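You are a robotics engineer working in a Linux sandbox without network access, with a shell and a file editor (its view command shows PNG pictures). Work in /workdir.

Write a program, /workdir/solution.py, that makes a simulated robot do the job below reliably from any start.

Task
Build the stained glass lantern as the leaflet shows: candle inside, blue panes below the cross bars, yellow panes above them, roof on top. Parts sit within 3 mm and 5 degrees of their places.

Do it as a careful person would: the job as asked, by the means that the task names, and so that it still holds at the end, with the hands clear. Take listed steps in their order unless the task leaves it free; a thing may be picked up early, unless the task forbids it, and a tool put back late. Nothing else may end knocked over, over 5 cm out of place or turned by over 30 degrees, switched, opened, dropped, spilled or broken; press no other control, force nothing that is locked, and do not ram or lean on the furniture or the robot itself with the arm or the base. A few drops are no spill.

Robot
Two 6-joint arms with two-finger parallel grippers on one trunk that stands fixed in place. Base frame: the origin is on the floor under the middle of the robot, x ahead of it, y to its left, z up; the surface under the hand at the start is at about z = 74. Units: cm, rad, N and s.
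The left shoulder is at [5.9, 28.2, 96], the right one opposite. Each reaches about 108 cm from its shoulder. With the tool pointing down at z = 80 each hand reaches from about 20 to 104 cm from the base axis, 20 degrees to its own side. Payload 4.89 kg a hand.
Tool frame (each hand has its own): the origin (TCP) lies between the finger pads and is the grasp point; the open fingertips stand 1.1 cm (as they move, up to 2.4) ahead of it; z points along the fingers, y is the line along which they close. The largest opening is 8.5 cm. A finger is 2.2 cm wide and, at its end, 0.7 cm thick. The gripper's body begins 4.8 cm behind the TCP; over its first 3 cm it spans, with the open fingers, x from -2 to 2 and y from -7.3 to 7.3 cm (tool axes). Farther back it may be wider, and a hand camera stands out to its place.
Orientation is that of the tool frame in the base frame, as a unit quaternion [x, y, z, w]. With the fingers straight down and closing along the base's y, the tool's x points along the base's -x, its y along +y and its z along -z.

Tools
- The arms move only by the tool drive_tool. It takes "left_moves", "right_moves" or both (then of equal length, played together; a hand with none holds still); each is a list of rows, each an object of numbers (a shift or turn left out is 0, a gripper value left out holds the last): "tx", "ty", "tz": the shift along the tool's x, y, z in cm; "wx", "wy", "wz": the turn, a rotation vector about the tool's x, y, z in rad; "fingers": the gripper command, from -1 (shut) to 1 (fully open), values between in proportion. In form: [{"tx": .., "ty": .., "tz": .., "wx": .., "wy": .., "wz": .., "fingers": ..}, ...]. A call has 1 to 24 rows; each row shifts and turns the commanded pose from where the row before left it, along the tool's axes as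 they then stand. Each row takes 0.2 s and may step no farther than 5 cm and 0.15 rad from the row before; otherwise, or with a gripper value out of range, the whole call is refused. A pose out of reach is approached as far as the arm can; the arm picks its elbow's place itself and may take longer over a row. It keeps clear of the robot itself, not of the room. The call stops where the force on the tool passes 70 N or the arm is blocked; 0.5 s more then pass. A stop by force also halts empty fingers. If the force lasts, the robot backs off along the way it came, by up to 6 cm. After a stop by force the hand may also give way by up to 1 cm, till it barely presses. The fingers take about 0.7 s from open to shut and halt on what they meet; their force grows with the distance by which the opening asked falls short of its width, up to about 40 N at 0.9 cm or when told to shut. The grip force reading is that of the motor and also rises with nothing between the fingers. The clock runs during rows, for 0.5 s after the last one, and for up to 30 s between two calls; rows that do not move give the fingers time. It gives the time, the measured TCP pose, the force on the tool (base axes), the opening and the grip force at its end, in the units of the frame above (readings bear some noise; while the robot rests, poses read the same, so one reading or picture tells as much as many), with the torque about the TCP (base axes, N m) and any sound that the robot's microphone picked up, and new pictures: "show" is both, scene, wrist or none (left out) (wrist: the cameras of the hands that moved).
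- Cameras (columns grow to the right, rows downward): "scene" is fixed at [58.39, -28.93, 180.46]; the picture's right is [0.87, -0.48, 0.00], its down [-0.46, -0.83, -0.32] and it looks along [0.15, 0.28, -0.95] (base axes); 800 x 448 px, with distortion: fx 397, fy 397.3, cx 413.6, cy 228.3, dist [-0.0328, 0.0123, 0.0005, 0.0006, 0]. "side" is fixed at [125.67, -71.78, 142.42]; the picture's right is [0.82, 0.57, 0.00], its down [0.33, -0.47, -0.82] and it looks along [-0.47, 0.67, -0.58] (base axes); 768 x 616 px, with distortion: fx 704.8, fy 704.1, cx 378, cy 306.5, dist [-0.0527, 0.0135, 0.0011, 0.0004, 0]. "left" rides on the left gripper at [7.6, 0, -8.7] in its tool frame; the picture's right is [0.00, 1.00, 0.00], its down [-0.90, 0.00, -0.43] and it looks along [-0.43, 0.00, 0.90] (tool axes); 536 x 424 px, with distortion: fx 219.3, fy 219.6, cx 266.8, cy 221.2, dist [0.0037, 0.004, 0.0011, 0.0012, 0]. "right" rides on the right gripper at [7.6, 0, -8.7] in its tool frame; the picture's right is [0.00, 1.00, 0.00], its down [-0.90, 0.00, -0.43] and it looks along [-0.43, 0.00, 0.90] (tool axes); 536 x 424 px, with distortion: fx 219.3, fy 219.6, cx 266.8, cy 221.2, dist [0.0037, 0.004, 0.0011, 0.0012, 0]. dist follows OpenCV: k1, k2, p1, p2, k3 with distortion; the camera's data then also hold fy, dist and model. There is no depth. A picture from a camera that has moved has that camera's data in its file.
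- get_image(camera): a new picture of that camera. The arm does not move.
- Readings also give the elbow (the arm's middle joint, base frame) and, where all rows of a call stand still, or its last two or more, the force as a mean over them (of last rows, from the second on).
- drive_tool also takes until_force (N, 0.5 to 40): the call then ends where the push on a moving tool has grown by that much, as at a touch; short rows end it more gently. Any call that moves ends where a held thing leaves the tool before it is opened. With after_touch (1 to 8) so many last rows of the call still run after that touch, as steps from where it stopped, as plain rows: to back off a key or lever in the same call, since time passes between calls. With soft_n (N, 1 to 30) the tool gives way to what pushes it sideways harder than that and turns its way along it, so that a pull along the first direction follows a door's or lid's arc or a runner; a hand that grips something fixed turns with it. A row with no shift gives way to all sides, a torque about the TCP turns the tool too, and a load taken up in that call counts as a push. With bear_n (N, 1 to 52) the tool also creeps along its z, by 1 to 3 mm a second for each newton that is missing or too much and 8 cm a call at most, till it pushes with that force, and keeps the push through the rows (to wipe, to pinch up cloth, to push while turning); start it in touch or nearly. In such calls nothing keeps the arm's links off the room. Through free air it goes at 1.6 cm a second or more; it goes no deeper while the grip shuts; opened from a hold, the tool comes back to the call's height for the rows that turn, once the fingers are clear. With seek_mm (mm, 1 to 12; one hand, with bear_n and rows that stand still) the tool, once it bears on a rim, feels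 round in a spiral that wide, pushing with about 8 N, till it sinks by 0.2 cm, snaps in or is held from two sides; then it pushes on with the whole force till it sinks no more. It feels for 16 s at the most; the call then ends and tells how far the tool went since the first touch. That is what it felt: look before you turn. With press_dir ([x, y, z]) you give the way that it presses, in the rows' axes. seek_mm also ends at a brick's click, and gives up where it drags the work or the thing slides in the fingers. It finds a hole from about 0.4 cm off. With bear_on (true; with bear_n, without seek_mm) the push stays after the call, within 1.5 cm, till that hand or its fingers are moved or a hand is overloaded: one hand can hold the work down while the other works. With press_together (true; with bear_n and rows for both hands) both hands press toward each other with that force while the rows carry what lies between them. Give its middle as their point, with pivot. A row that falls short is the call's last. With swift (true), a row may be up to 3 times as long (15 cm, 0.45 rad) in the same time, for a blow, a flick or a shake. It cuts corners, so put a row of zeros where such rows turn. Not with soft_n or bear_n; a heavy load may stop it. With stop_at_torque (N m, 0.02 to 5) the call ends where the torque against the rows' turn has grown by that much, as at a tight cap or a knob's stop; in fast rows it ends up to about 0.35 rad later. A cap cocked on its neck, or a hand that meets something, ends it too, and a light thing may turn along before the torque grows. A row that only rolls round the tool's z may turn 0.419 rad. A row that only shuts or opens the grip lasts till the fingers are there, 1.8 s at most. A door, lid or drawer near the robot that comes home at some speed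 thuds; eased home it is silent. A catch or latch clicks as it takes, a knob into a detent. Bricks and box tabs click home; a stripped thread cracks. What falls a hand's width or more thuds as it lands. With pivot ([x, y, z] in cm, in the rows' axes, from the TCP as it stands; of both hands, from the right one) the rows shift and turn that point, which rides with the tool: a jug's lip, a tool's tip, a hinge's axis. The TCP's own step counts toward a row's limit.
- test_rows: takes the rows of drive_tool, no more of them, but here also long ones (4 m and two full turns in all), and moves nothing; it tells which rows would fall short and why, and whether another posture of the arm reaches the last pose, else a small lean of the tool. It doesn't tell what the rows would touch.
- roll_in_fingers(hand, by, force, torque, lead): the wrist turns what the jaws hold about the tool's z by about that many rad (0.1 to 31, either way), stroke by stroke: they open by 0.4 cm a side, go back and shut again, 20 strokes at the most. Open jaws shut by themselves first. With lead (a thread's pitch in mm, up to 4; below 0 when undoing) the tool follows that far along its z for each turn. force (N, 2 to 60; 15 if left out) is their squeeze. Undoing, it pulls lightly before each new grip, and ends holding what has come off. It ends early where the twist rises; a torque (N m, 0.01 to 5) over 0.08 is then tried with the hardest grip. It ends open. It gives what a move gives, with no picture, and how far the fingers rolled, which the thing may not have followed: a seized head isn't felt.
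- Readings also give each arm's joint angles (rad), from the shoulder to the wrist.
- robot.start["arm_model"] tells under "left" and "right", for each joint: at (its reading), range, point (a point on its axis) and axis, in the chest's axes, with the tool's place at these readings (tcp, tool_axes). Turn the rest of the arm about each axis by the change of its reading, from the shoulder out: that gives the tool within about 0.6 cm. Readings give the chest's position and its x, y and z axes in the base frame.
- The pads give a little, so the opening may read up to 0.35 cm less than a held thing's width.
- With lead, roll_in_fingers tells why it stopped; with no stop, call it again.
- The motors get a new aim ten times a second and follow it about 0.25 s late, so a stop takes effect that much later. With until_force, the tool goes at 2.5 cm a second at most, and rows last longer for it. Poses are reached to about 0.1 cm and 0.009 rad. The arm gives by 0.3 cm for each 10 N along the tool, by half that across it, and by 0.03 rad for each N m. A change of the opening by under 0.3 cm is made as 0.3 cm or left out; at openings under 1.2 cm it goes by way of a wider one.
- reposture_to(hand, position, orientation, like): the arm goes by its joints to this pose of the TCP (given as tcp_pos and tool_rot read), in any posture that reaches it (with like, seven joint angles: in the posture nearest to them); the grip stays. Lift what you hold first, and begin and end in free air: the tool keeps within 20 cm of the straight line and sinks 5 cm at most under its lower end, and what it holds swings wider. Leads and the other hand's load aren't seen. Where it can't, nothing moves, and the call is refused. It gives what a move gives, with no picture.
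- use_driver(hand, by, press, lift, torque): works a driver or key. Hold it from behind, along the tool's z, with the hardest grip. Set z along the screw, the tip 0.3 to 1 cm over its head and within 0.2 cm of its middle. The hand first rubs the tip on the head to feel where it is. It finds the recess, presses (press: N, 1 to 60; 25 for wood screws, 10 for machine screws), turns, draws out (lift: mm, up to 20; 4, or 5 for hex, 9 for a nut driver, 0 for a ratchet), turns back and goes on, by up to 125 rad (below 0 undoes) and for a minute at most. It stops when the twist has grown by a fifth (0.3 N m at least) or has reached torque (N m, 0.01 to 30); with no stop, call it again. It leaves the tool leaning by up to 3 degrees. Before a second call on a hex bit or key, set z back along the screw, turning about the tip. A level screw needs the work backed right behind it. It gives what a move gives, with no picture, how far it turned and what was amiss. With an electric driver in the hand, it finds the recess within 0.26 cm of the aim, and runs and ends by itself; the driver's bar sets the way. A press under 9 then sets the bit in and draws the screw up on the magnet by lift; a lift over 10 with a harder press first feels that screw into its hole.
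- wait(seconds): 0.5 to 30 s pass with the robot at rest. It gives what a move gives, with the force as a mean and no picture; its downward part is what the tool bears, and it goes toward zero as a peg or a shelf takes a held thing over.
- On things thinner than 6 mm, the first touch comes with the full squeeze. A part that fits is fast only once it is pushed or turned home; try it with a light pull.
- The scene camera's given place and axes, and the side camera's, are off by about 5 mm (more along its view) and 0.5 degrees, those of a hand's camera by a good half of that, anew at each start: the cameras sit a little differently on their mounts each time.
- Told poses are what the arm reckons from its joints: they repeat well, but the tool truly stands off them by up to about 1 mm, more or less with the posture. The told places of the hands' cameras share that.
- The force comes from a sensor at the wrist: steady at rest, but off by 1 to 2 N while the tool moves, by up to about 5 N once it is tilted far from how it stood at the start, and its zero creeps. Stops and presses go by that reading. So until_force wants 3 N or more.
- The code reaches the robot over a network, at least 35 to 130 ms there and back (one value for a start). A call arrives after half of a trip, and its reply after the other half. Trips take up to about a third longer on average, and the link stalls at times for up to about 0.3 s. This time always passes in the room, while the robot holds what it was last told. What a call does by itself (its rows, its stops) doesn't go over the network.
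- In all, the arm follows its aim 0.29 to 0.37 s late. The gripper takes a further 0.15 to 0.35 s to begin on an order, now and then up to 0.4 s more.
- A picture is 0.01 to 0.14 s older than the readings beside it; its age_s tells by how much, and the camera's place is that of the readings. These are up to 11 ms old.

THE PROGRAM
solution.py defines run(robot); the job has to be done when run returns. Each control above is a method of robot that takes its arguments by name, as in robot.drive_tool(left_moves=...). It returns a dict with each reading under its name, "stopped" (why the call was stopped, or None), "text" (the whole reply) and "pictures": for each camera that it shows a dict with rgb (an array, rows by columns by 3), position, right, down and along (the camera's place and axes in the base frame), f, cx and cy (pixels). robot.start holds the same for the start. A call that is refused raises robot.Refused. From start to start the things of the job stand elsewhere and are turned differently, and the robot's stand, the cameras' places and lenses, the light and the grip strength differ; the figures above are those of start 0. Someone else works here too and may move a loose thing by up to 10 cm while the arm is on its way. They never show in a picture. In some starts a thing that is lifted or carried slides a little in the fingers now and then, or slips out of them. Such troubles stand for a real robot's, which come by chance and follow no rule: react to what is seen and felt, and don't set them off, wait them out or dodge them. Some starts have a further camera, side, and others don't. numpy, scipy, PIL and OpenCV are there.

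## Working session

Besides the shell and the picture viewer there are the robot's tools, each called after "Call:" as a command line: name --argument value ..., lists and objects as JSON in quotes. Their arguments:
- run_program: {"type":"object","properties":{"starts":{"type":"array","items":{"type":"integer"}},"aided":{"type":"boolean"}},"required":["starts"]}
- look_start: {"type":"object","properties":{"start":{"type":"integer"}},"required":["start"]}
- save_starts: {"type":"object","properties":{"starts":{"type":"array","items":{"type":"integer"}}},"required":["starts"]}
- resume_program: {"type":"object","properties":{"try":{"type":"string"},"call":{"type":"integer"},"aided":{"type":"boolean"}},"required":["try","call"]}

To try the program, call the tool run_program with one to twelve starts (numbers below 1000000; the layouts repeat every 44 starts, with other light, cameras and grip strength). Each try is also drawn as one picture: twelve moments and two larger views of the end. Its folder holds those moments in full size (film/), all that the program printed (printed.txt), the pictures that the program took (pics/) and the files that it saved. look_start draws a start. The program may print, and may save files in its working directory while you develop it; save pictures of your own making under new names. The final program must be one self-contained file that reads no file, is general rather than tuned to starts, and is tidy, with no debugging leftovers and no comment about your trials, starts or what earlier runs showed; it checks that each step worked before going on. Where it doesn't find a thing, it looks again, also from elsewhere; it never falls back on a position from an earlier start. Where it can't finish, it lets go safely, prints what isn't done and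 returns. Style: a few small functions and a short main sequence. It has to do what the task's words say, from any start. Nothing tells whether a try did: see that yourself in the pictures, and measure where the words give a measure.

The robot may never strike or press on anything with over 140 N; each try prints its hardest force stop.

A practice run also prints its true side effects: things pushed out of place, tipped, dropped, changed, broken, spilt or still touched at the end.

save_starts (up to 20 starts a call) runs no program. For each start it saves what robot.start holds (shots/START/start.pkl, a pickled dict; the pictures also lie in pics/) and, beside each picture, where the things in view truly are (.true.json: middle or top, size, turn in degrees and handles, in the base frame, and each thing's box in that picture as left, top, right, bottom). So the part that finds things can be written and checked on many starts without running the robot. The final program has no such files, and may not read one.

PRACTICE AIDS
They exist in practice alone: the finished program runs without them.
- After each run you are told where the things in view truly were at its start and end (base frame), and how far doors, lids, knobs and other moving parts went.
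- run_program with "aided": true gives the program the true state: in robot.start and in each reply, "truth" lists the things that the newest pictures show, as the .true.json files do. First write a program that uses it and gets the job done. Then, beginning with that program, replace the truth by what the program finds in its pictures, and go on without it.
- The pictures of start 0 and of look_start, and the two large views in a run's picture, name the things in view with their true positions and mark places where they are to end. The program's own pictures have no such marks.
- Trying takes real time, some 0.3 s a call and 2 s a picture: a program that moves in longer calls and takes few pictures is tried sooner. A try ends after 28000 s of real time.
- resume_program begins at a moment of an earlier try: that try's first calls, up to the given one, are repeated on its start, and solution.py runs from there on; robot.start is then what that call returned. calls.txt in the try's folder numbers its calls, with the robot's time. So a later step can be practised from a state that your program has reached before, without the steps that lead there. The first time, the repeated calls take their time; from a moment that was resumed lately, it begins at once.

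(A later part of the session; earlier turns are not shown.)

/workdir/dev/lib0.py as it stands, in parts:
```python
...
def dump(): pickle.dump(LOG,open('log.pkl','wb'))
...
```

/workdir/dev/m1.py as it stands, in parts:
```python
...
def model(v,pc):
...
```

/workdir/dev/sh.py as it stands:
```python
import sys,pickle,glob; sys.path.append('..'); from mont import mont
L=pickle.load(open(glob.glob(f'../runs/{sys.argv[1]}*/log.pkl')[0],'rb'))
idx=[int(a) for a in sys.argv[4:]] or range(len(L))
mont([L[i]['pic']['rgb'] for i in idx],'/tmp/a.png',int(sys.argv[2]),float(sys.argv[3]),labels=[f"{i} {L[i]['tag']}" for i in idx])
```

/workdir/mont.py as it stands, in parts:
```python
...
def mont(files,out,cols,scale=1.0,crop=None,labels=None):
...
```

View /tmp/a.png

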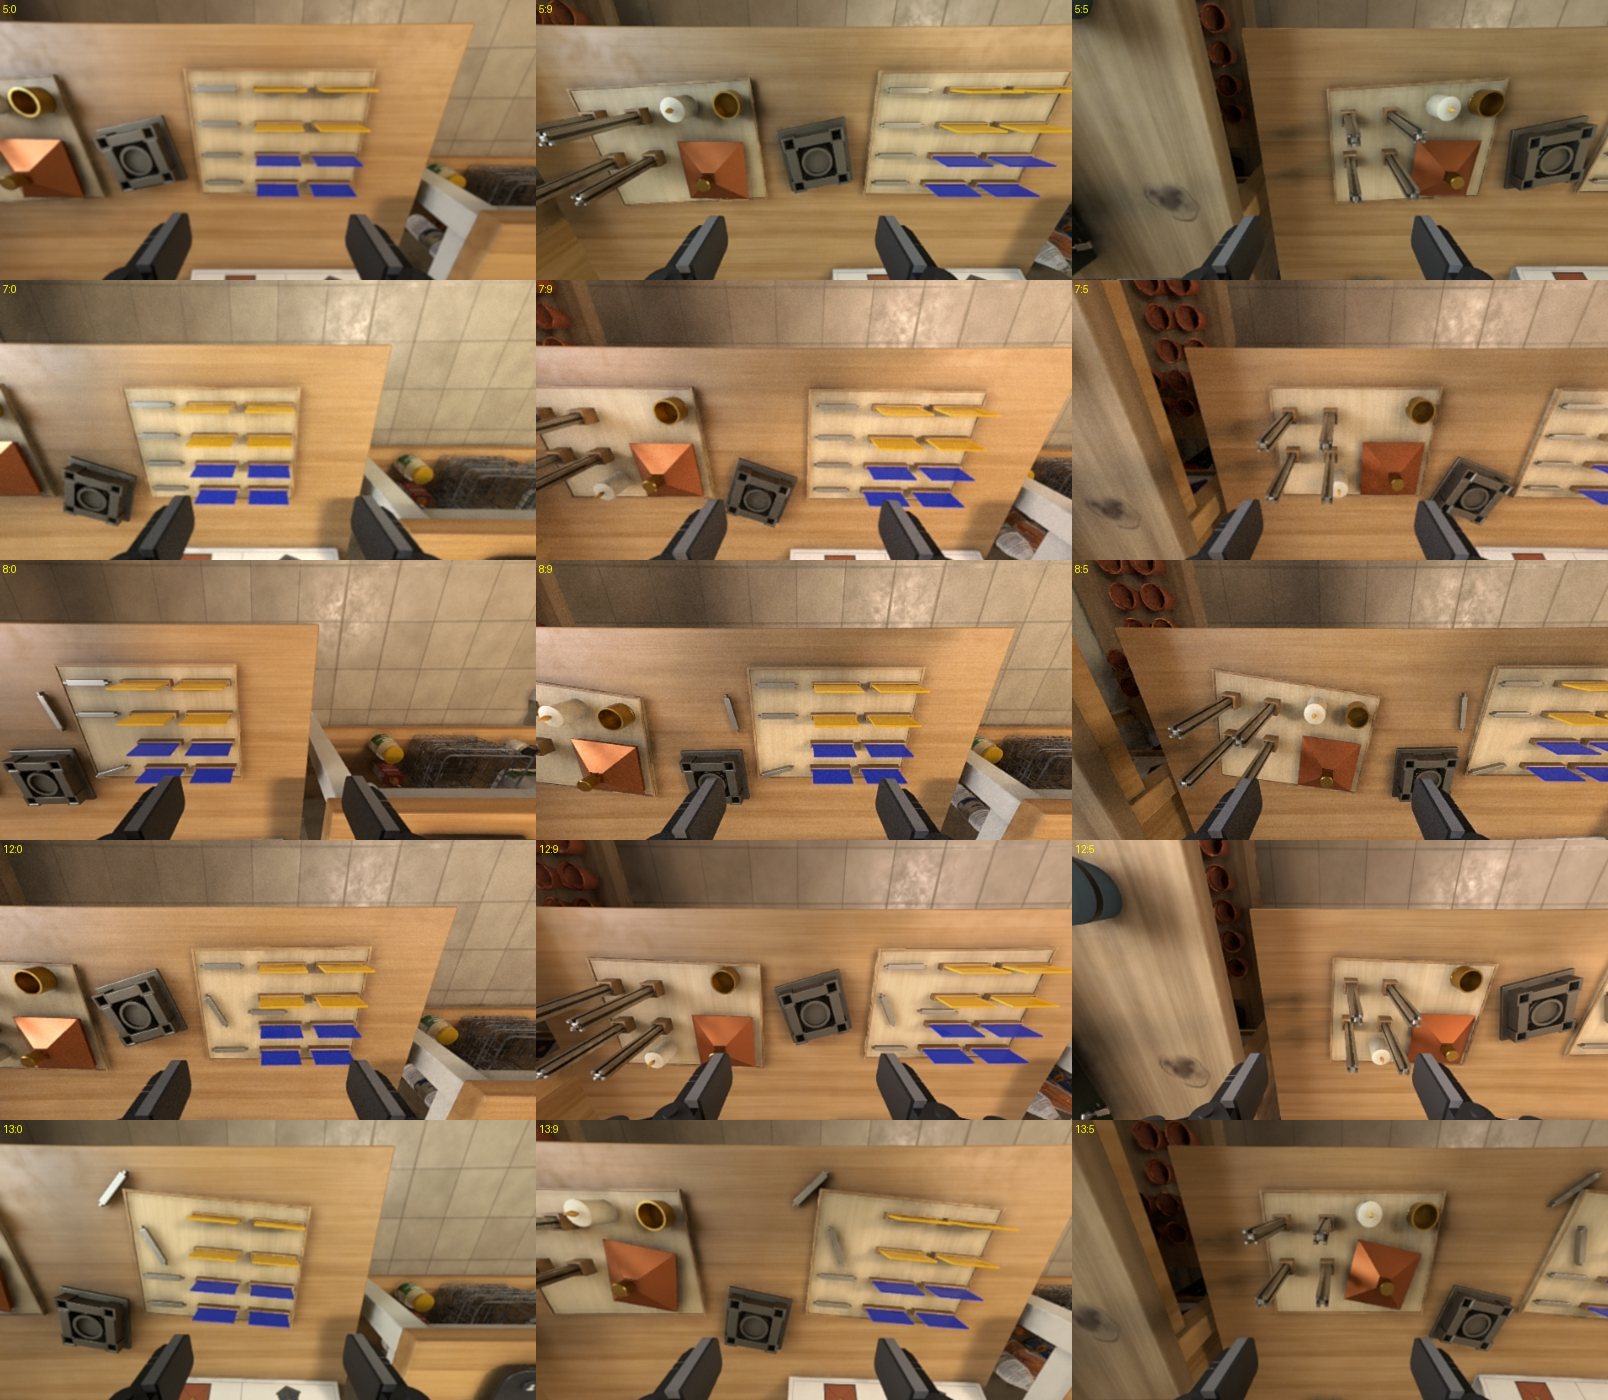

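View /tmp/b.png

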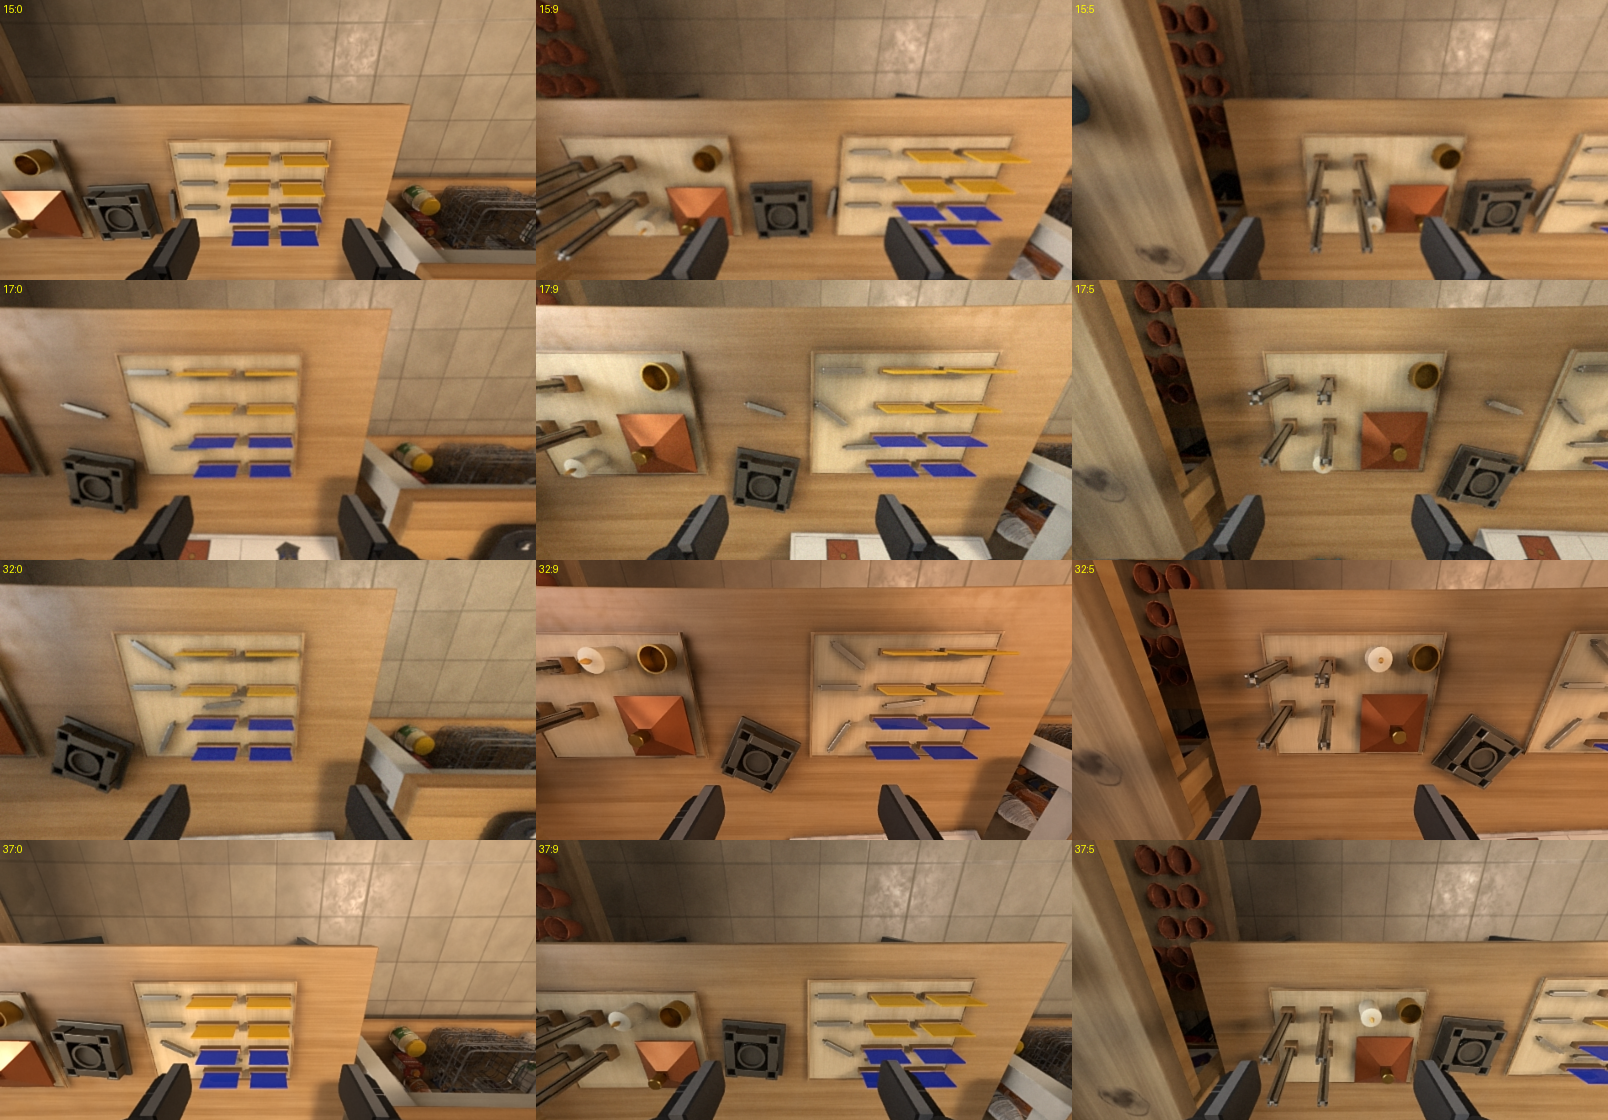

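```bash
cd /workdir/dev; python - <<'E'
import pickle
for r in ('003_start0','005_start0','006_start0'):
    L=pickle.load(open(f'../runs/{r}/log.pkl','rb'))
    print(r,[(i,l['tag'],l['side'][0]) for i,l in enumerate(L)])
E
python sh.py 003_start0 4 0.75
```

```text
003_start0 [(0, 'foot', 'r'), (1, 'foot', 'r'), (2, 'foot', 'r'), (3, 'foot', 'r'), (4, 'foot', 'r'), (5, 'foot', 'r'), (6, 'post', 'r'), (7, 'post', 'r'), (8, 'roof', 'r'), (9, 'sleeve', 'r'), (10, 'bars', 'l'), (11, 'bars', 'l'), (12, 'panes', 'l'), (13, 'panes', 'l'), (14, 'leaflet', 'l')]
005_start0 [(0, 'sleeve side', 'l'), (1, 'sleeve own', 'r'), (2, 'sleeve under', 'l'), (3, 'sleeve hover', 'r'), (4, 'sleeve touch', 'r'), (5, 'sleeve in', 'r'), (6, 'candle', 'r'), (7, 'candle side', 'l'), (8, 'candle own', 'r'), (9, 'candle under', 'l'), (10, 'candle hover', 'r'), (11, 'candle touch', 'r'), (12, 'candle in', 'r'), (13, 'post', 'r'), (14, 'post side', 'l'), (15, 'post own', 'r'), (16, 'post under', 'l'), (17, 'post hover', 'r'), (18, 'post touch', 'r'), (19, 'post in', 'r'), (20, 'roof', 'r'), (21, 'roof', 'r')]
006_start0 [(0, 'roof', 'r'), (1, 'roof', 'r'), (2, 'roof own', 'r'), (3, 'roof side', 'l'), (4, 'roof under', 'l'), (5, 'foot', 'r'), (6, 'candle', 'r'), (7, 'candle side', 'l'), (8, 'candle under', 'l'), (9, 'candle hover', 'r'), (10, 'candle touch', 'r'), (11, 'candle in', 'r'), (12, 'post', 'r'), (13, 'post side', 'l'), (14, 'post under', 'l'), (15, 'post hover', 'r'), (16, 'post touch', 'r'), (17, 'post in', 'r'), (18, 'post', 'r'), (19, 'post hover', 'r'), (20, 'post touch', 'r'), (21, 'post in', 'r'), (22, 'post', 'r'), (23, 'post hover', 'r'), (24, 'post touch', 'r'), (25, 'post in', 'r'), (26, 'post', 'r'), (27, 'post hover', 'r'), (28, 'post touch', 'r'), (29, 'post in', 'r')]
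```

View /tmp/a.png

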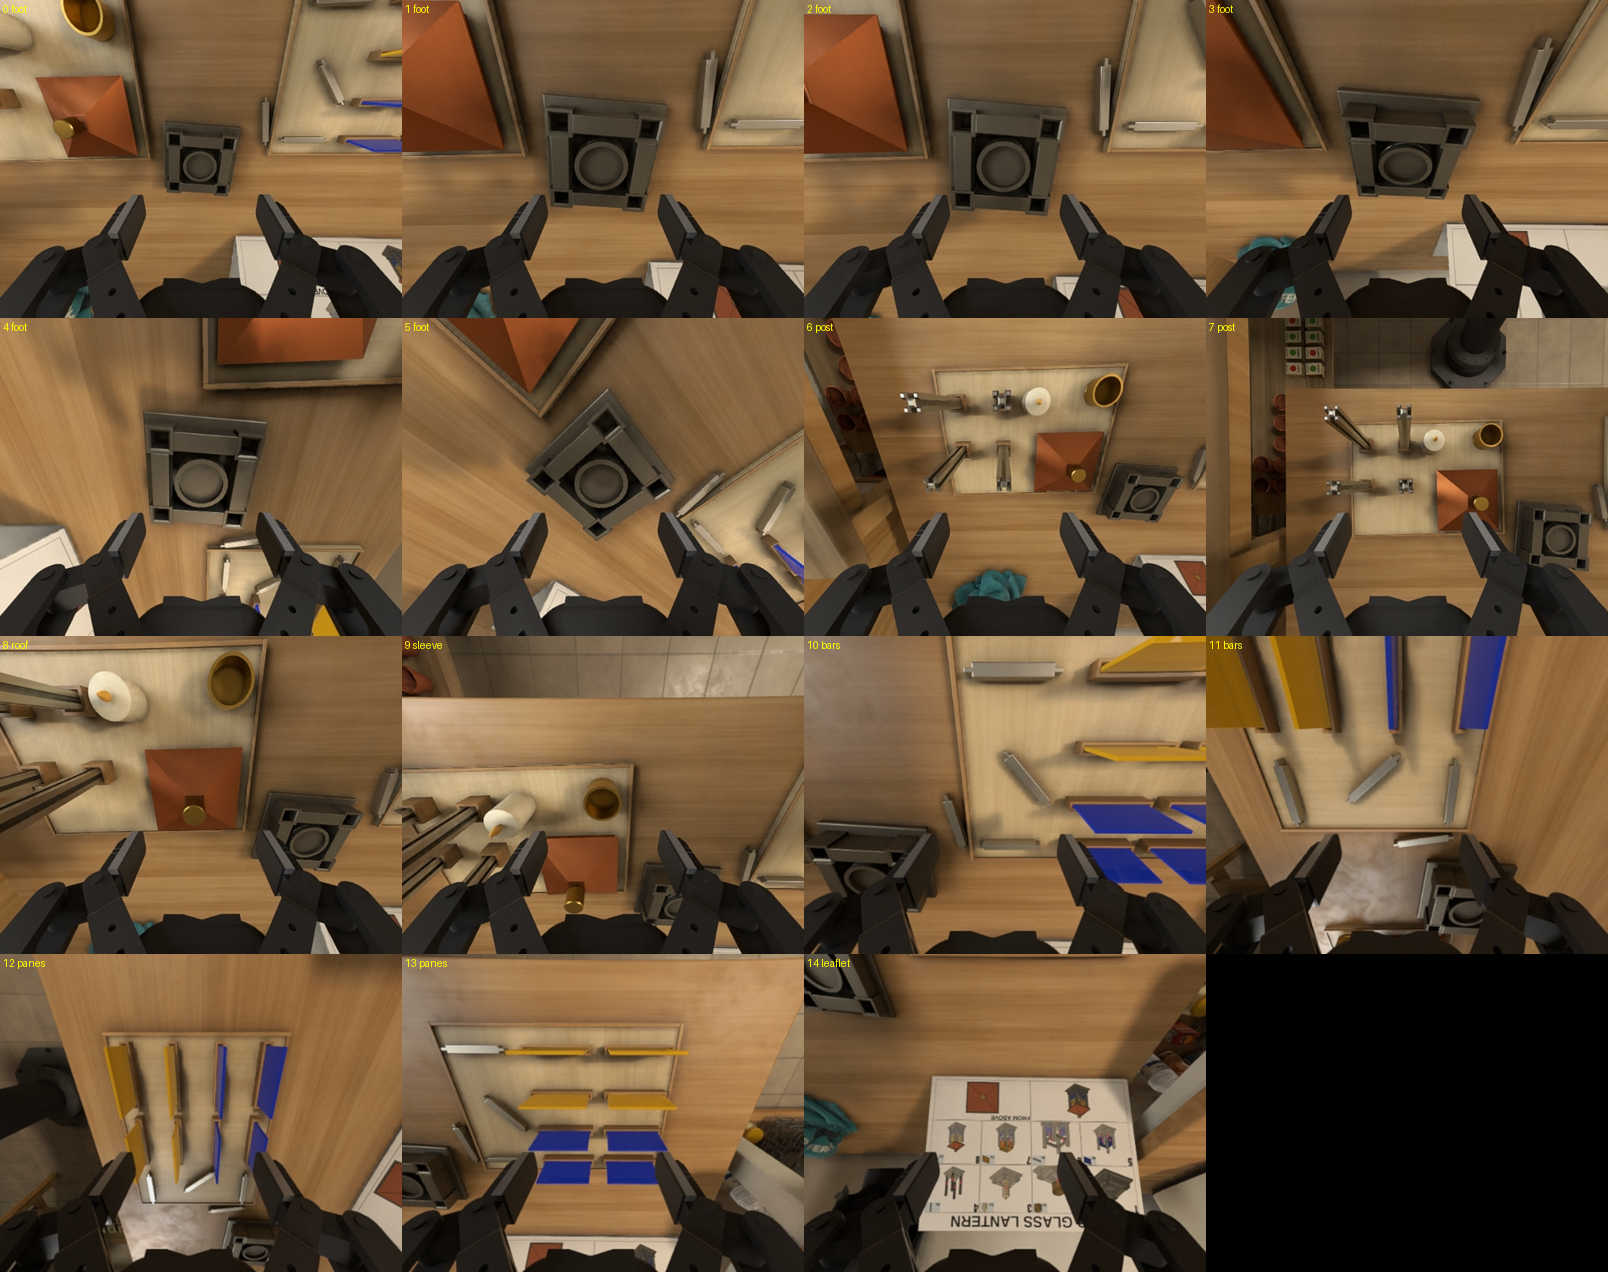

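```bash
cd /workdir/dev; python sh.py 006_start0 3 1.0 2 3 4 13 27 29
```

```text
(no output)
```

View /tmp/a.png

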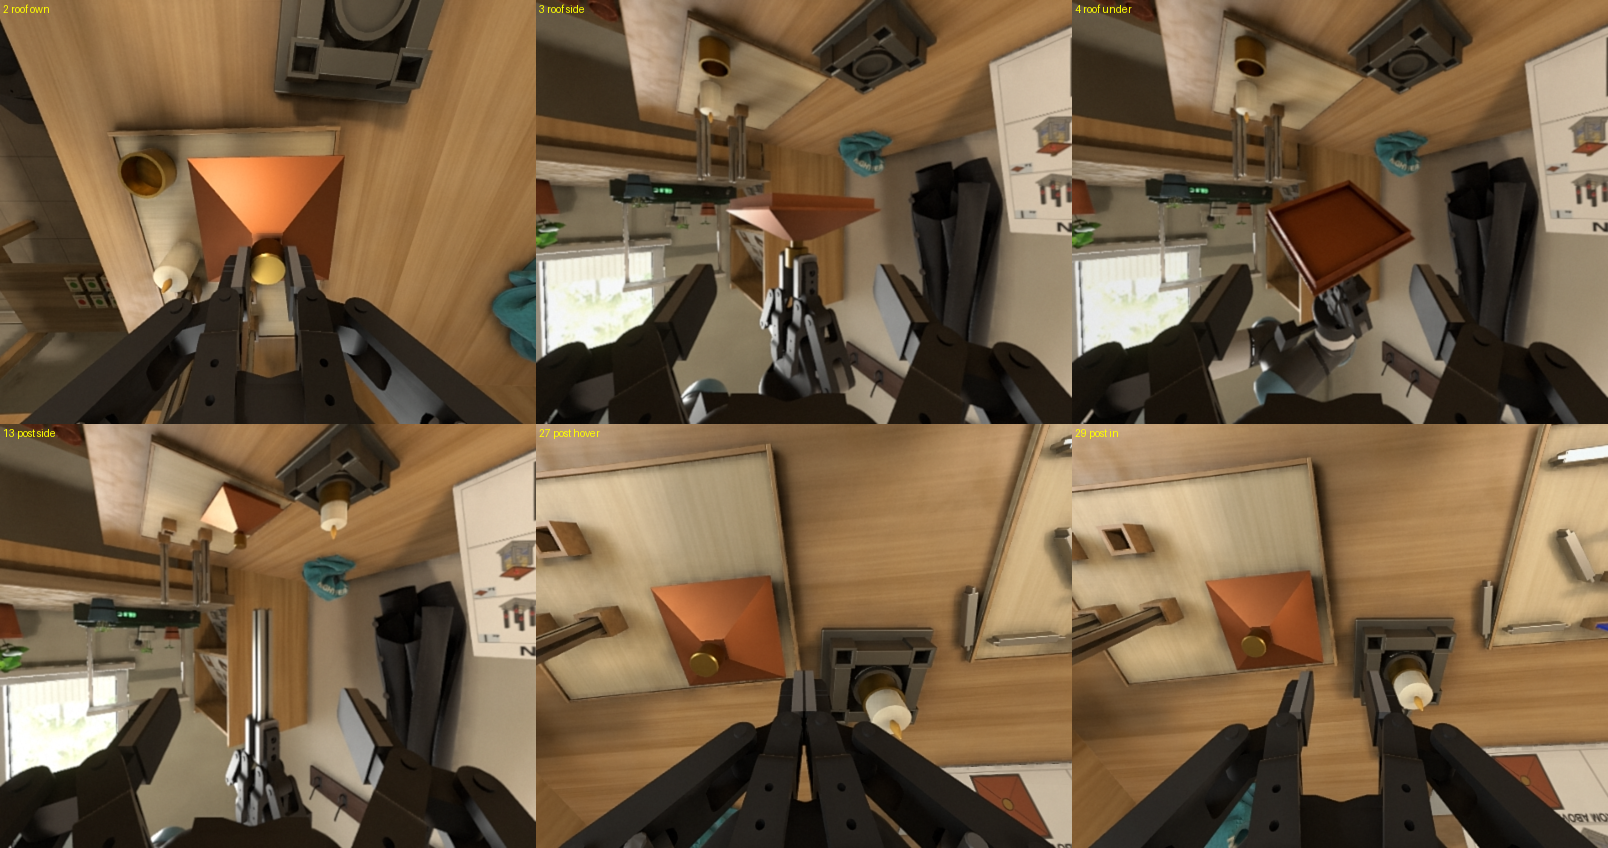

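```bash
cd /workdir/dev; cat > p0_head.py <<'E'
"""Builds the stained glass lantern.

Every part has a small solid model. The models are found in the hand cameras' pictures, and the
same models serve to plan grips and free paths. The right hand does the assembly; the left hand
brings what lies out of its reach and watches each fit from the side. Units: cm, rad, N.
"""
from functools import cached_property, lru_cache
from itertools import product

import cv2
import numpy as np
from numpy.linalg import inv, norm
from scipy.ndimage import map_coordinates
from scipy.spatial.transform import Rotation

TABLE = 74.0
QUARTER = np.pi / 2


class Setback(Exception):
    """A step did not work out; it may be tried again."""


E
cat > p1_shapes.py <<'E'
# ---------------------------------------------------------------- poses and solids

def pose(place=(0, 0, 0), turn=(0, 0, 0)):
    T = np.eye(4)
    T[:3, :3], T[:3, 3] = Rotation.from_rotvec(turn).as_matrix(), place
    return T


def flat(x=0, y=0, z=0, yaw=0):
    c, s = np.cos(yaw), np.sin(yaw)
    return np.array([[c, -s, 0, x], [s, c, 0, y], [0, 0, 1, z], [0, 0, 0, 1.0]])


def carry(T, points):
    return points @ T[:3, :3].T + T[:3, 3]


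def turn_of(T):
    return Rotation.from_matrix(T[:3, :3]).as_rotvec()


def unit(v):
    return v / np.maximum(norm(v, axis=-1, keepdims=True), 1e-9)


def box(hx, hy, z0, z1, x=0, y=0, top=None, **looks):
    """A box between two heights; top = (hx, hy, x, y) gives it another upper face."""
    corners = np.array([[1, -1], [1, 1], [-1, 1], [-1, -1]])
    tx, ty, *middle = top or (hx, hy, x, y)
    return dict(low=np.c_[corners * (hx, hy) + (x, y), [z0] * 4],
                high=np.c_[corners * (tx, ty) + middle, [z1] * 4], **looks)


def drum(radius, z0, z1, sides=24, **looks):
    a = np.arange(sides) * 2 * np.pi / sides
    circle = radius * np.c_[np.cos(a), np.sin(a)]
    return dict(low=np.c_[circle, [z0] * sides], high=np.c_[circle, [z1] * sides], **looks)


class Shape:
    """Convex solids, with points along their edges and on their faces.

    A solid's "edges" names those that show well in pictures (low, high, side), "colour" its
    colour class; a "hollow" one is a recess, of which only the rim counts.
    """

    def __init__(self, *solids, step=0.4):
        planes, edges, spots = [], [], []
        for solid in solids:
            low, high, shown = solid["low"], solid["high"], solid.get("edges", "low high side")
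            sides = unit(np.cross(np.roll(low, -1, 0) - low, high - low))
            up, round_ = np.array([0, 0, 1.0]), len(low) > 4
            if not solid.get("hollow"):
                normals = np.vstack([sides, up, -up])
                planes.append(np.c_[normals, (normals * np.vstack([low, high[0], low[0]])).sum(1)])
            for i, side in enumerate(sides):
                j = (i + 1) % len(low)
                for name, a, b, one, other in (("low", low[i], low[j], side, -up),
                                               ("high", high[i], high[j], up if solid.get("hollow") else side, up),
                                               ("side", low[i], high[i], side, sides[i - 1])):
                    count = max(1, round(norm(b - a) / step))
                    outline = solid.get("outline", False) or (round_ and name == "side")
                    edges += [[*(a + (b - a) * (k + 0.5) / count), *unit(b - a), *one, *other, name in shown, outline]
                              for k in range(count)]
                if "colour" in solid and i % max(1, len(low) // 8) == 0:
                    for u, v in product((0.2, 0.5, 0.8)[round_:3 - round_], (0.25, 0.7)):
                        foot, head = low[i] + u * (low[j] - low[i]), high[i] + u * (high[j] - high[i])
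                        spots.append([*(foot + v * (head - foot)), *side, solid["colour"]])
                    for face, normal in ((high, up), (low, -up)):
                        spots.append([*(0.7 * face[i] + 0.3 * face.mean(0)), *normal, solid["colour"]])
        self.planes, self.starts = np.vstack(planes), np.cumsum([0] + [len(p) for p in planes[:-1]])
        self.corners = [np.vstack([s["low"], s["high"]]) for s in solids if not s.get("hollow")]
        edges = np.array(edges)
        self.points = np.vstack([edges[:, :3], *self.corners])
        self.edges = edges[(edges[:, 12] > 0) & (self.distance(edges[:, :3]) > -0.03)]
        spots = np.array(spots).reshape(-1, 7)
        self.spots = spots[self.distance(spots[:, :3] + 0.05 * spots[:, 3:6]) > 0]
        self.middle = (self.points.min(0) + self.points.max(0)) / 2
        self.half = np.ptp(self.points, axis=0) / 2

    def distance(self, points):
        """How far the points lie outside the shape, at least."""
        beyond = points @ self.planes[:, :3].T - self.planes[:, 3]
        return np.maximum.reduceat(beyond, self.starts, axis=1).min(1)

    def hides(self, eye, points, swell):
        """Which lines of sight from the eye to the points pass through the swollen shape."""
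        room = self.planes[:, 3] + swell - self.planes[:, :3] @ eye
        rate = (points - eye) @ self.planes[:, :3].T + 1e-12
        enter = np.maximum.reduceat(np.where(rate < 0, room / rate, 0), self.starts, axis=1)
        leave = np.minimum.reduceat(np.where(rate > 0, room / rate, 1), self.starts, axis=1)
        return ((enter < leave) & (enter < 1) & (leave > 0)).any(1)

    def facing(self, edges, eyes):
        """Which of the edge points face each eye: (eyes, edges)."""
        one, other = (eyes @ edges[:, k:k + 3].T > (edges[:, :3] * edges[:, k:k + 3]).sum(1) for k in (6, 9))
        return np.where(edges[:, 13] > 0, one ^ other, one | other)


class Thing:
    def __init__(self, name, shape, T):
        self.name, self.shape, self.T = name, shape, T

    @property
    def middle(self):
        return carry(self.T, self.shape.middle)

    def gap(self, other, within=2.0):
        """The clearance between two things, counted up to `within`."""
        least = within
        if norm(self.middle - other.middle) < norm(self.shape.half) + norm(other.shape.half) + within:
            for a, b in ((self, other), (other, self)):
                points = carry(inv(b.T) @ a.T, a.shape.points)
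                points = points[(abs(points - b.shape.middle) < b.shape.half + within).all(1)]
                least = b.shape.distance(points).min(initial=least)
        return least


# ---------------------------------------------------------------- the parts and the gripper

GREY, DARK, WHITE, BRASS, COPPER, BLUE, YELLOW, PLY = range(8)
CORNERS = [(3.8, 3.8), (-3.8, 3.8), (-3.8, -3.8), (3.8, -3.8)]
SIDES = [(3.8, 0, QUARTER), (0, 3.8, 0), (-3.8, 0, QUARTER), (0, -3.8, 0)]
FLOOR = 0.6
PANE_SLOTS = [(x, y) for x in (-7.8, -2.6, 2.6, 7.8) for y in (0.5, 9.7)]
POST_SLOTS = list(product((-6.0, 1.0), (-10.6, -3.8)))

FOOT = Shape(box(5.8, 5.8, 0, 0.72, edges="high"),
             *[box(1.13, 1.13, 0.72, 3.2, x, y, edges="high side") for x, y in CORNERS],
             *[box(0.93, 0.93, 3, 3.2, x, y, edges="", hollow=True) for x, y in CORNERS],
             *[box(0.72, 0.72, 3, 3.03, x, y, edges="high", hollow=True) for x, y in CORNERS],
             *[box(*((0.79, 2.67) if x else (2.67, 0.79)), 0.72, 3.14, x, y, edges="high", colour=DARK) for x, y, _ in SIDES],
             drum(2.5, 0.72, 3.2, 32, edges="high", colour=DARK), drum(2.05, 3, 3.2, 32, edges="high", hollow=True))
SLEEVE = Shape(drum(2.0, 0, 2.8, colour=BRASS), drum(1.74, 2, 2.8, edges="high", hollow=True))
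CANDLE = Shape(drum(1.7, 0, 4.5, colour=WHITE), drum(0.4, 4.5, 6.4, 8, edges=""))
POST = Shape(box(0.7, 0.7, 0, 15, colour=GREY),
             *[box(*half, 0, 15, edges="side") for half in ((0.701, 0.24), (0.24, 0.701))])
BAR = Shape(box(2.9, 0.45, 0, 1.0, colour=GREY), box(3.45, 0.15, 0, 1.0, outline=True), step=0.3)
PANES = {colour: Shape(box(3.45, 0.15, 0, 5.4, outline=True, colour=colour)) for colour in (BLUE, YELLOW)}
ROOF = Shape(box(4.9, 4.9, 0, 1.2, edges=""), box(5.4, 5.4, 1.2, 4.6, top=(0.1, 0.1, 0, 0), colour=COPPER),
             drum(0.4, 4.2, 5, 8, edges=""), drum(1.05, 5, 7, colour=BRASS))


def tray_shape(holders):
    rim = [box(0.2, 14.15, 0, 0.9, x, 0, edges="high") for x in (-10.3, 10.3)]
    rim += [box(10.1, 0.2, 0, 0.9, 0, y, edges="high") for y in (-13.95, 13.95)]
    return Shape(box(10.1, 13.75, 0, FLOOR, edges="", colour=PLY), *rim, *holders, step=0.6)


PANE_TRAY = tray_shape([box(0.5, 4.0, FLOOR, 1.7, x, y, edges="high side") for x, y in PANE_SLOTS])
POST_TRAY = tray_shape([box(1.1, 1.1, FLOOR, 3.0, x, y, edges="high side") for x, y in POST_SLOTS])


def tips(opening):
    """How far the fingertips stand ahead of the TCP."""
    return np.interp(opening, [0, 1.5, 3, 4.5, 6, 7.3, 8.5], [2.4, 2.4, 2.33, 2.17, 1.9, 1.55, 1.1])


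@lru_cache(None)
def gripper(opening):
    end, solids = tips(opening), []
    for side in (-1, 1):
        pad = side * opening / 2
        solids += [box(1.1, 0.35, end - 0.7, end, 0, pad + side * 0.35),
                   box(1.1, 0.68, end - 3.75, end - 0.7, 0, pad + side * 0.68),
                   box(1.5, 1.55, end - 4.4, end - 3.4, 0, pad + side * 1.55, top=(1.45, 0.7, 0, pad + side * 0.7)),
                   box(2.0, 3.3, -7.0, end - 4.4, 0, side * (3.2 + opening / 10), top=(2.0, 1.6, 0, pad + side * 1.6))]
    return Shape(*solids, box(2.0, 6.5, -9, -7), box(2.0, 4.0, -7, -4.8), drum(3.8, -18, -8.5, 8), drum(5.4, -30, -18, 8),
                 box(1.4, 1.7, -12.7, -8.7, -3.9), box(3.2, 1.7, -13, -8.4, 6.9), step=0.8)


E
cat > p2_vision.py <<'E'
# ---------------------------------------------------------------- seeing

class View:
    """One picture of a hand camera, freed of distortion, with the camera's pose."""

    def __init__(self, picture, arm, hands):
        self.arm, self.hands = arm, hands
        self.T = np.eye(4)
        self.T[:3, :3] = Rotation.from_matrix(np.transpose([picture[k] for k in ("right", "down", "along")])).as_matrix()
        self.T[:3, 3] = picture["position"]
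        self.T = self.T @ arm.mount
        self.focal = np.array([picture["f"], picture.get("fy", picture["f"])])
        self.centre = np.array([picture["cx"], picture["cy"]])
        K = np.diag([*self.focal, 1.0])
        K[:2, 2] = self.centre
        self.size = np.array(picture["rgb"].shape[1::-1])
        maps = cv2.initUndistortRectifyMap(K, np.array(picture.get("dist", [0.0] * 5)), None, K, tuple(self.size), cv2.CV_32FC1)
        self.rgb = cv2.remap(picture["rgb"].astype(np.float32), *maps, cv2.INTER_CUBIC, borderMode=cv2.BORDER_REPLICATE).clip(0, 255)

    def pixels(self, points):
        local = (points - self.T[:3, 3]) @ self.T[:3, :3]
        return local[..., :2] / np.maximum(local[..., 2:], 0.5) * self.focal + self.centre

    def within(self, pixels, border=4):
        return ((pixels > border) & (pixels < self.size - 1 - border)).all(-1)

    @cached_property
    def smooth(self):
        return cv2.GaussianBlur(np.sqrt(self.rgb + 10), (0, 0), 0.6)

    def edges_of(self, thing, things):
        """The thing's edge points in plain sight and their directions, in the base frame."""
        eye, shape = self.T[:3, 3], thing.shape
        edges = shape.edges[shape.facing(shape.edges, carry(inv(thing.T), eye))]
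        points = carry(thing.T, edges[:, :3])
        seen = self.within(self.pixels(points), 7)
        for other in {thing, *things, *self.hands}:
            if seen.any():
                swell = 0.15 if other in self.hands else -0.03
                back = inv(other.T)
                seen[seen] = ~other.shape.hides(carry(back, eye), carry(back, points[seen]), swell)
        return points[seen], edges[seen, 3:6] @ thing.T[:3, :3].T

    def match(self, points, directions, radius):
        """Looks across each edge point for the picture's edge: offsets, weights and slopes."""
        at = self.pixels(points)
        along = unit(self.pixels(points + 0.01 * directions) - at)
        across = along[:, ::-1] * (1, -1)
        steps = np.arange(-radius - 0.75, radius + 0.8, 0.25)
        grid = at[:, None, None] + steps[:, None, None] * across[:, None, None] + [[-1], [0], [1]] * along[:, None, None]
        profile = np.stack([map_coordinates(self.smooth[..., c], [grid[..., 1], grid[..., 0]], order=1, mode="nearest")
                            for c in range(3)], -1).mean(2)
        rise = norm(profile[:, 4:] - profile[:, :-4], axis=2)
        before, here, after, steps = rise[:, :-2], rise[:, 1:-1], rise[:, 2:], steps[3:-3]
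        peaks = np.where((here >= before) & (here >= after), here, 0)
        best = np.arange(len(at)), np.argmax(peaks * np.exp(-0.5 * (steps / radius) ** 2), 1)
        bend = np.minimum(before[best] - 2 * here[best] + after[best], -1e-6)
        offsets = steps[best[1]] + 0.125 * np.clip((before[best] - after[best]) / bend, -1, 1)
        slopes = np.stack([((self.pixels(points + 0.01 * axis) - at) * across).sum(1) for axis in np.eye(3)], 1) / 0.01
        return offsets, np.clip(peaks[best] / 0.5 - 0.2, 0, 1), slopes


class Play:
    """Room for things or cameras to move as one, with its spread along and about a frame's axes."""

    def __init__(self, members, spread, frame=None):
        self.members, self.spread, self.frame, self.moved = members, np.array(spread) + 1e-5, frame, np.zeros(6)

    def frame_of(self, member):
        return member.T if self.frame is None else self.frame


def fit(fitted, views, plays, things, radii=(3, 2, 1.5, 1.5)):
    """Moves the plays' members until the fitted things' edges lie on those in the pictures."""
    spread = np.concatenate([play.spread for play in plays])
    for radius in radii:
        rows, offsets, weights = [np.zeros((0, len(spread)))], [[]], [[]]
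        for view, thing in product(views, fitted):
            points, directions = view.edges_of(thing, things)
            offset, weight, slopes = view.match(points, directions, radius)
            row = np.zeros((len(points), len(plays), 6))
            for (k, play), (member, sign) in product(enumerate(plays), ((thing, 1), (view, -1))):
                if member in play.members:
                    F = play.frame_of(member)
                    row[:, k] += sign * np.hstack([slopes @ F[:3, :3], np.cross(points - F[:3, 3], slopes) @ F[:3, :3]])
            rows.append(row.reshape(len(points), len(spread)))
            offsets.append(offset)
            weights.append(weight)
        J, offsets, weights = np.vstack(rows), np.concatenate(offsets), np.concatenate(weights)
        moved, step = np.concatenate([play.moved for play in plays]), np.zeros(len(spread))
        for scale in (radius, radius / 2, radius / 3, radius / 3):
            JW = J.T * (weights / (1 + ((offsets - J @ step) / scale) ** 2))
            step = np.linalg.solve(JW @ J + np.diag(spread ** -2), JW @ offsets - moved / spread ** 2)
        for play, change in zip(plays, step.reshape(-1, 6)):
            play.moved = play.moved + change
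            for member in play.members:
                F = play.frame_of(member)
                member.T = F @ pose(change[:3], change[3:]) @ inv(F) @ member.T


E
cat > off.py <<'E'
"""offline helpers"""
import pickle,glob,sys,os,time
sys.path.append('/workdir'); from mont import mont
D='/workdir/dev/'
for f in sorted(glob.glob(D+'p[0-9]_*.py')): exec(compile(open(f).read(),f,'exec'))
np.set_printoptions(precision=3,suppress=True,linewidth=200)
class FA:
    def __init__(s,side): s.side=side; s.mount=np.eye(4); s.tone=None
def mkT(p,R): T=np.eye(4); T[:3,:3]=R; T[:3,3]=p; return T
def oldviews(run):
    L=pickle.load(open(glob.glob(f'/workdir/runs/{run}/log.pkl')[0],'rb')); arms={s:FA(s) for s in('left','right')}; V=[]
    for l in L:
        hands=[Thing('hand',gripper(round(min(8.5,l['w']),1)),mkT(l['p'],l['R']))]
        if l.get('other'): hands.append(Thing('hand',gripper(round(min(8.5,l['other'][2]),1)),mkT(*l['other'][:2])))
        v=View(l['pic'],arms[l['side']],hands); v.truth=l['truth']; v.tag=l['tag']; V.append(v)
    return V
def overlay(v,shown,things=(),s=3,pad=12,gain=1.2,full=False,hand=False):
    P=[v.edges_of(t,things)[0] for t in shown]
    if hand: P+=[carry(h.T,h.shape.points) for h in v.hands]
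    uv=v.pixels(np.vstack(P)); uv=uv[v.within(uv,0)]
    if full or not len(uv): lo,hi=np.array([0,0]),v.size
    else: lo=np.maximum(0,uv.min(0)-pad).astype(int); hi=np.minimum(v.size,uv.max(0)+pad).astype(int)
    im=cv2.resize(v.rgb[lo[1]:hi[1],lo[0]:hi[0]],None,fx=s,fy=s,interpolation=cv2.INTER_CUBIC); im=np.ascontiguousarray(np.clip(im*gain,0,255).astype(np.uint8))
    for p in (uv-lo+.5)*s-.5: cv2.circle(im,(int(round(p[0])),int(round(p[1]))),1 if s>2 else 0,(0,255,0),-1)
    return im
E
python - <<'E'
exec(open('/workdir/dev/off.py').read())
V=oldviews('003_start0'); V7=oldviews('007_start0')
t=V7[0].truth; print(type(t)); 
T={}
for v in V7[:11]:
    for t in (v.truth['things'] if isinstance(v.truth,dict) else v.truth): T[(t['name'],tuple(t['centre']))]=t
for k,t in sorted(T.items()): print(k,t['size'],t['yaw'])
print([len(s.edges) for s in (FOOT,SLEEVE,CANDLE,POST,BAR,ROOF,PANE_TRAY)],len(gripper(2.0).points))
E
```

```text
<class 'list'>
('battery candle', (72.1, -33.9, 77.8)) [3.4, 3.4, 6.4] 177.0
('candle sleeve', (70.8, -24.1, 76.0)) [4.0, 4.0, 2.8] -89.0
('corner post', (72.1, -38.6, 82.1)) [1.4, 1.4, 15.0] -89.0
('corner post', (72.2, -45.4, 82.1)) [1.4, 1.4, 15.0] -89.0
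('corner post', (79.1, -38.4, 82.1)) [1.4, 1.4, 15.0] -89.0
('corner post', (79.2, -45.2, 82.1)) [1.4, 1.4, 15.0] -89.0
('cross bar', (77.3, 4.7, 75.1)) [6.9, 0.9, 1.0] 41.0
('cross bar', (82.4, -2.7, 74.5)) [6.9, 0.9, 1.0] 9.0
('cross bar', (84.8, 3.1, 75.1)) [6.9, 0.9, 1.0] -90.0
('lantern foot', (88.4, -12.3, 75.6)) [11.6, 11.6, 3.2] 85.0
('lantern pane', (69.2, 21.7, 77.3)) [6.9, 0.3, 5.4] -90.0
('lantern pane', (74.4, 12.5, 77.3)) [6.9, 0.3, 5.4] -90.0
('lantern pane', (74.4, 21.7, 77.3)) [6.9, 0.3, 5.4] -90.0
('lantern pane', (79.6, 21.7, 77.3)) [6.9, 0.3, 5.4] -90.0
('lantern pane', (84.8, 12.5, 77.3)) [6.9, 0.3, 5.4] -90.0
('lantern pane', (84.8, 21.7, 77.3)) [6.9, 0.3, 5.4] -90.0
[508, 240, 312, 480, 208, 356, 636] 1092
```

```bash
cd /workdir/dev; cat > t1.py <<'E'
exec(open('/workdir/dev/off.py').read())
r=np.radians
def world0():
    W=dict(foot=Thing('foot',FOOT,flat(88.4,-12.3,74,r(85))),sleeve=Thing('sleeve',SLEEVE,flat(70.8,-24.1,74.6)),candle=Thing('candle',CANDLE,flat(72.1,-33.9,74.6)),
      roof=Thing('roof',ROOF,flat(82.6,-27.5,74.6,r(1))),pt=Thing('tray',PANE_TRAY,flat(77,12,74,0)),qt=Thing('tray',POST_TRAY,flat(78,-34.6,74,r(1.3))))
    for i,(x,y) in enumerate(POST_SLOTS): W[f'post{i}']=Thing('post',POST,W['qt'].T@flat(x,y,.6))
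    for i,(x,y) in enumerate(PANE_SLOTS): W[f'pane{i}']=Thing('pane',PANES[BLUE if x>0 else YELLOW],flat(77.0+x+.8*0,12+y,74.6,r(90)))
    for i,(x,y,z,a) in enumerate([(77.3,4.7,74.6,41),(82.4,-2.7,74,9),(84.8,3.1,74.6,90),(69.2,3.1,74.6,90)]): W[f'bar{i}']=Thing('bar',BAR,flat(x,y,z,r(a)))
    return W
if __name__=='__main__':
    V=oldviews('003_start0')[:14]; W=world0(); th=list(W.values())
    PL=(.3,.3,0,0,0,.05); M=(.3,.3,.3,.006,.006,.006)
    VR=[v for v in V if v.arm.side=='right']; VL=[v for v in V if v.arm.side=='left']
    t0=time.time()
    mr=Play(VR,M); ml=Play(VL,M)
    fit([W['foot']],VR[:6],[mr,Play([W['foot']],(.1,.1,0,0,0,.02))],th,(6,5,4,3,2,1.5,1.5)); print(mr.moved,W['foot'].T[:3,3],time.time()-t0)
    P=[W[f'pane{i}'] for i in range(8)]
    fit(P,VL,[ml]+[Play([p],(.05,.05,0,0,0,.01)) for p in P],th,(5,4,3,2,1.5,1.5)); print(ml.moved)
    for k,t in W.items():
        if k!='foot' and 'pane' not in k:
            fit([t],VL if k[:2] in('ba','pt') else VR[:],[Play([t],(1,1,0,0,0,.1))],th,(6,4,3,2,1.5,1.5) if k in('roof','pt','qt') else (2,2,1.5,1.5)); print(k,t.T[:3,3],np.degrees(turn_of(t.T)[2]).round(1))
    pickle.dump(({k:t.T for k,t in W.items()},mr.moved,ml.moved),open('/tmp/w0.pkl','wb'))
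    mont([overlay(V[8],[W[k] for k in('roof','sleeve','candle','qt')],th,s=3),overlay(V[3],[W['foot']],th,s=4),overlay(V[11],[W[k] for k in W if k[:2] in('ba','pt','pa')],th,s=2.5),overlay(V[6],[W[f'post{i}'] for i in range(4)]+[W['qt']],th,s=3)],'/tmp/a.png',2)
E
python t1.py
```

```text
[0. 0. 0. 0. 0. 0.] [ 88.4 -12.3  74. ] 0.14775466918945312
[0. 0. 0. 0. 0. 0.]
sleeve [ 70.8 -24.1  74.6] 0.0
candle [ 72.1 -33.9  74.6] 0.0
roof [ 82.6 -27.5  74.6] 1.0
pt [77. 12. 74.] 0.0
qt [ 78.  -34.6  74. ] 1.3
post0 [ 72.242 -45.333  74.6  ] 1.3
post1 [ 72.088 -38.535  74.6  ] 1.3
post2 [ 79.24  -45.175  74.6  ] 1.3
post3 [ 79.086 -38.376  74.6  ] 1.3
bar0 [77.3  4.7 74.6] 41.0
bar1 [82.4 -2.7 74. ] 9.0
bar2 [84.8  3.1 74.6] 90.0
bar3 [69.2  3.1 74.6] 90.0
```

View /tmp/a.png

```text
read_image /tmp/a.png failed: ret.returncode=1, ret.stderr=b'convert: the picture is 4288x3392 pixels; each side may be at most 4096\n'
```

```bash
cd /workdir/dev; python - <<'E'
s=open('p1_shapes.py').read()
s=s.replace("""        return ((enter < leave) & (enter < 1) & (leave > 0)).any(1)""","""        return ((enter < leave) & (leave * norm(points - eye, axis=1)[:, None] > 2)).any(1)""")
open('p1_shapes.py','w').write(s)
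s=open('t1.py').read()
s=s.replace("'/tmp/a.png',2)","'/tmp/a.png',2)")
open('t1.py','w').write(s)
s=open('off.py').read()
s=s.replace("    im=cv2.resize(v.rgb","    s=min(s,900/(hi-lo).max())\n    im=cv2.resize(v.rgb")
open('off.py','w').write(s)
E
python t1.py
```

```text
[-0.093 -0.155 -0.516 -0.004  0.005 -0.003] [ 88.278 -12.393  74.   ] 0.41782593727111816
[ 0.255 -0.13   0.178  0.005  0.011  0.   ]
sleeve [ 70.694 -24.201  74.6  ] -0.1
candle [ 72.07  -34.084  74.6  ] 5.0
roof [ 82.2   -27.443  74.6  ] 1.7
pt [76.986 12.134 74.   ] 0.2
qt [ 78.011 -34.756  74.   ] 1.5
post0 [ 72.183 -45.596  74.6  ] 1.8
post1 [ 72.078 -38.677  74.6  ] -3.6
post2 [ 79.216 -44.977  74.6  ] 2.6
post3 [ 79.108 -38.547  74.6  ] 1.3
bar0 [77.28   4.619 74.6  ] 41.6
bar1 [82.41  -2.835 74.   ] 9.6
bar2 [84.83  3.05 74.6 ] 90.3
bar3 [69.187  3.013 74.6  ] 90.2
```

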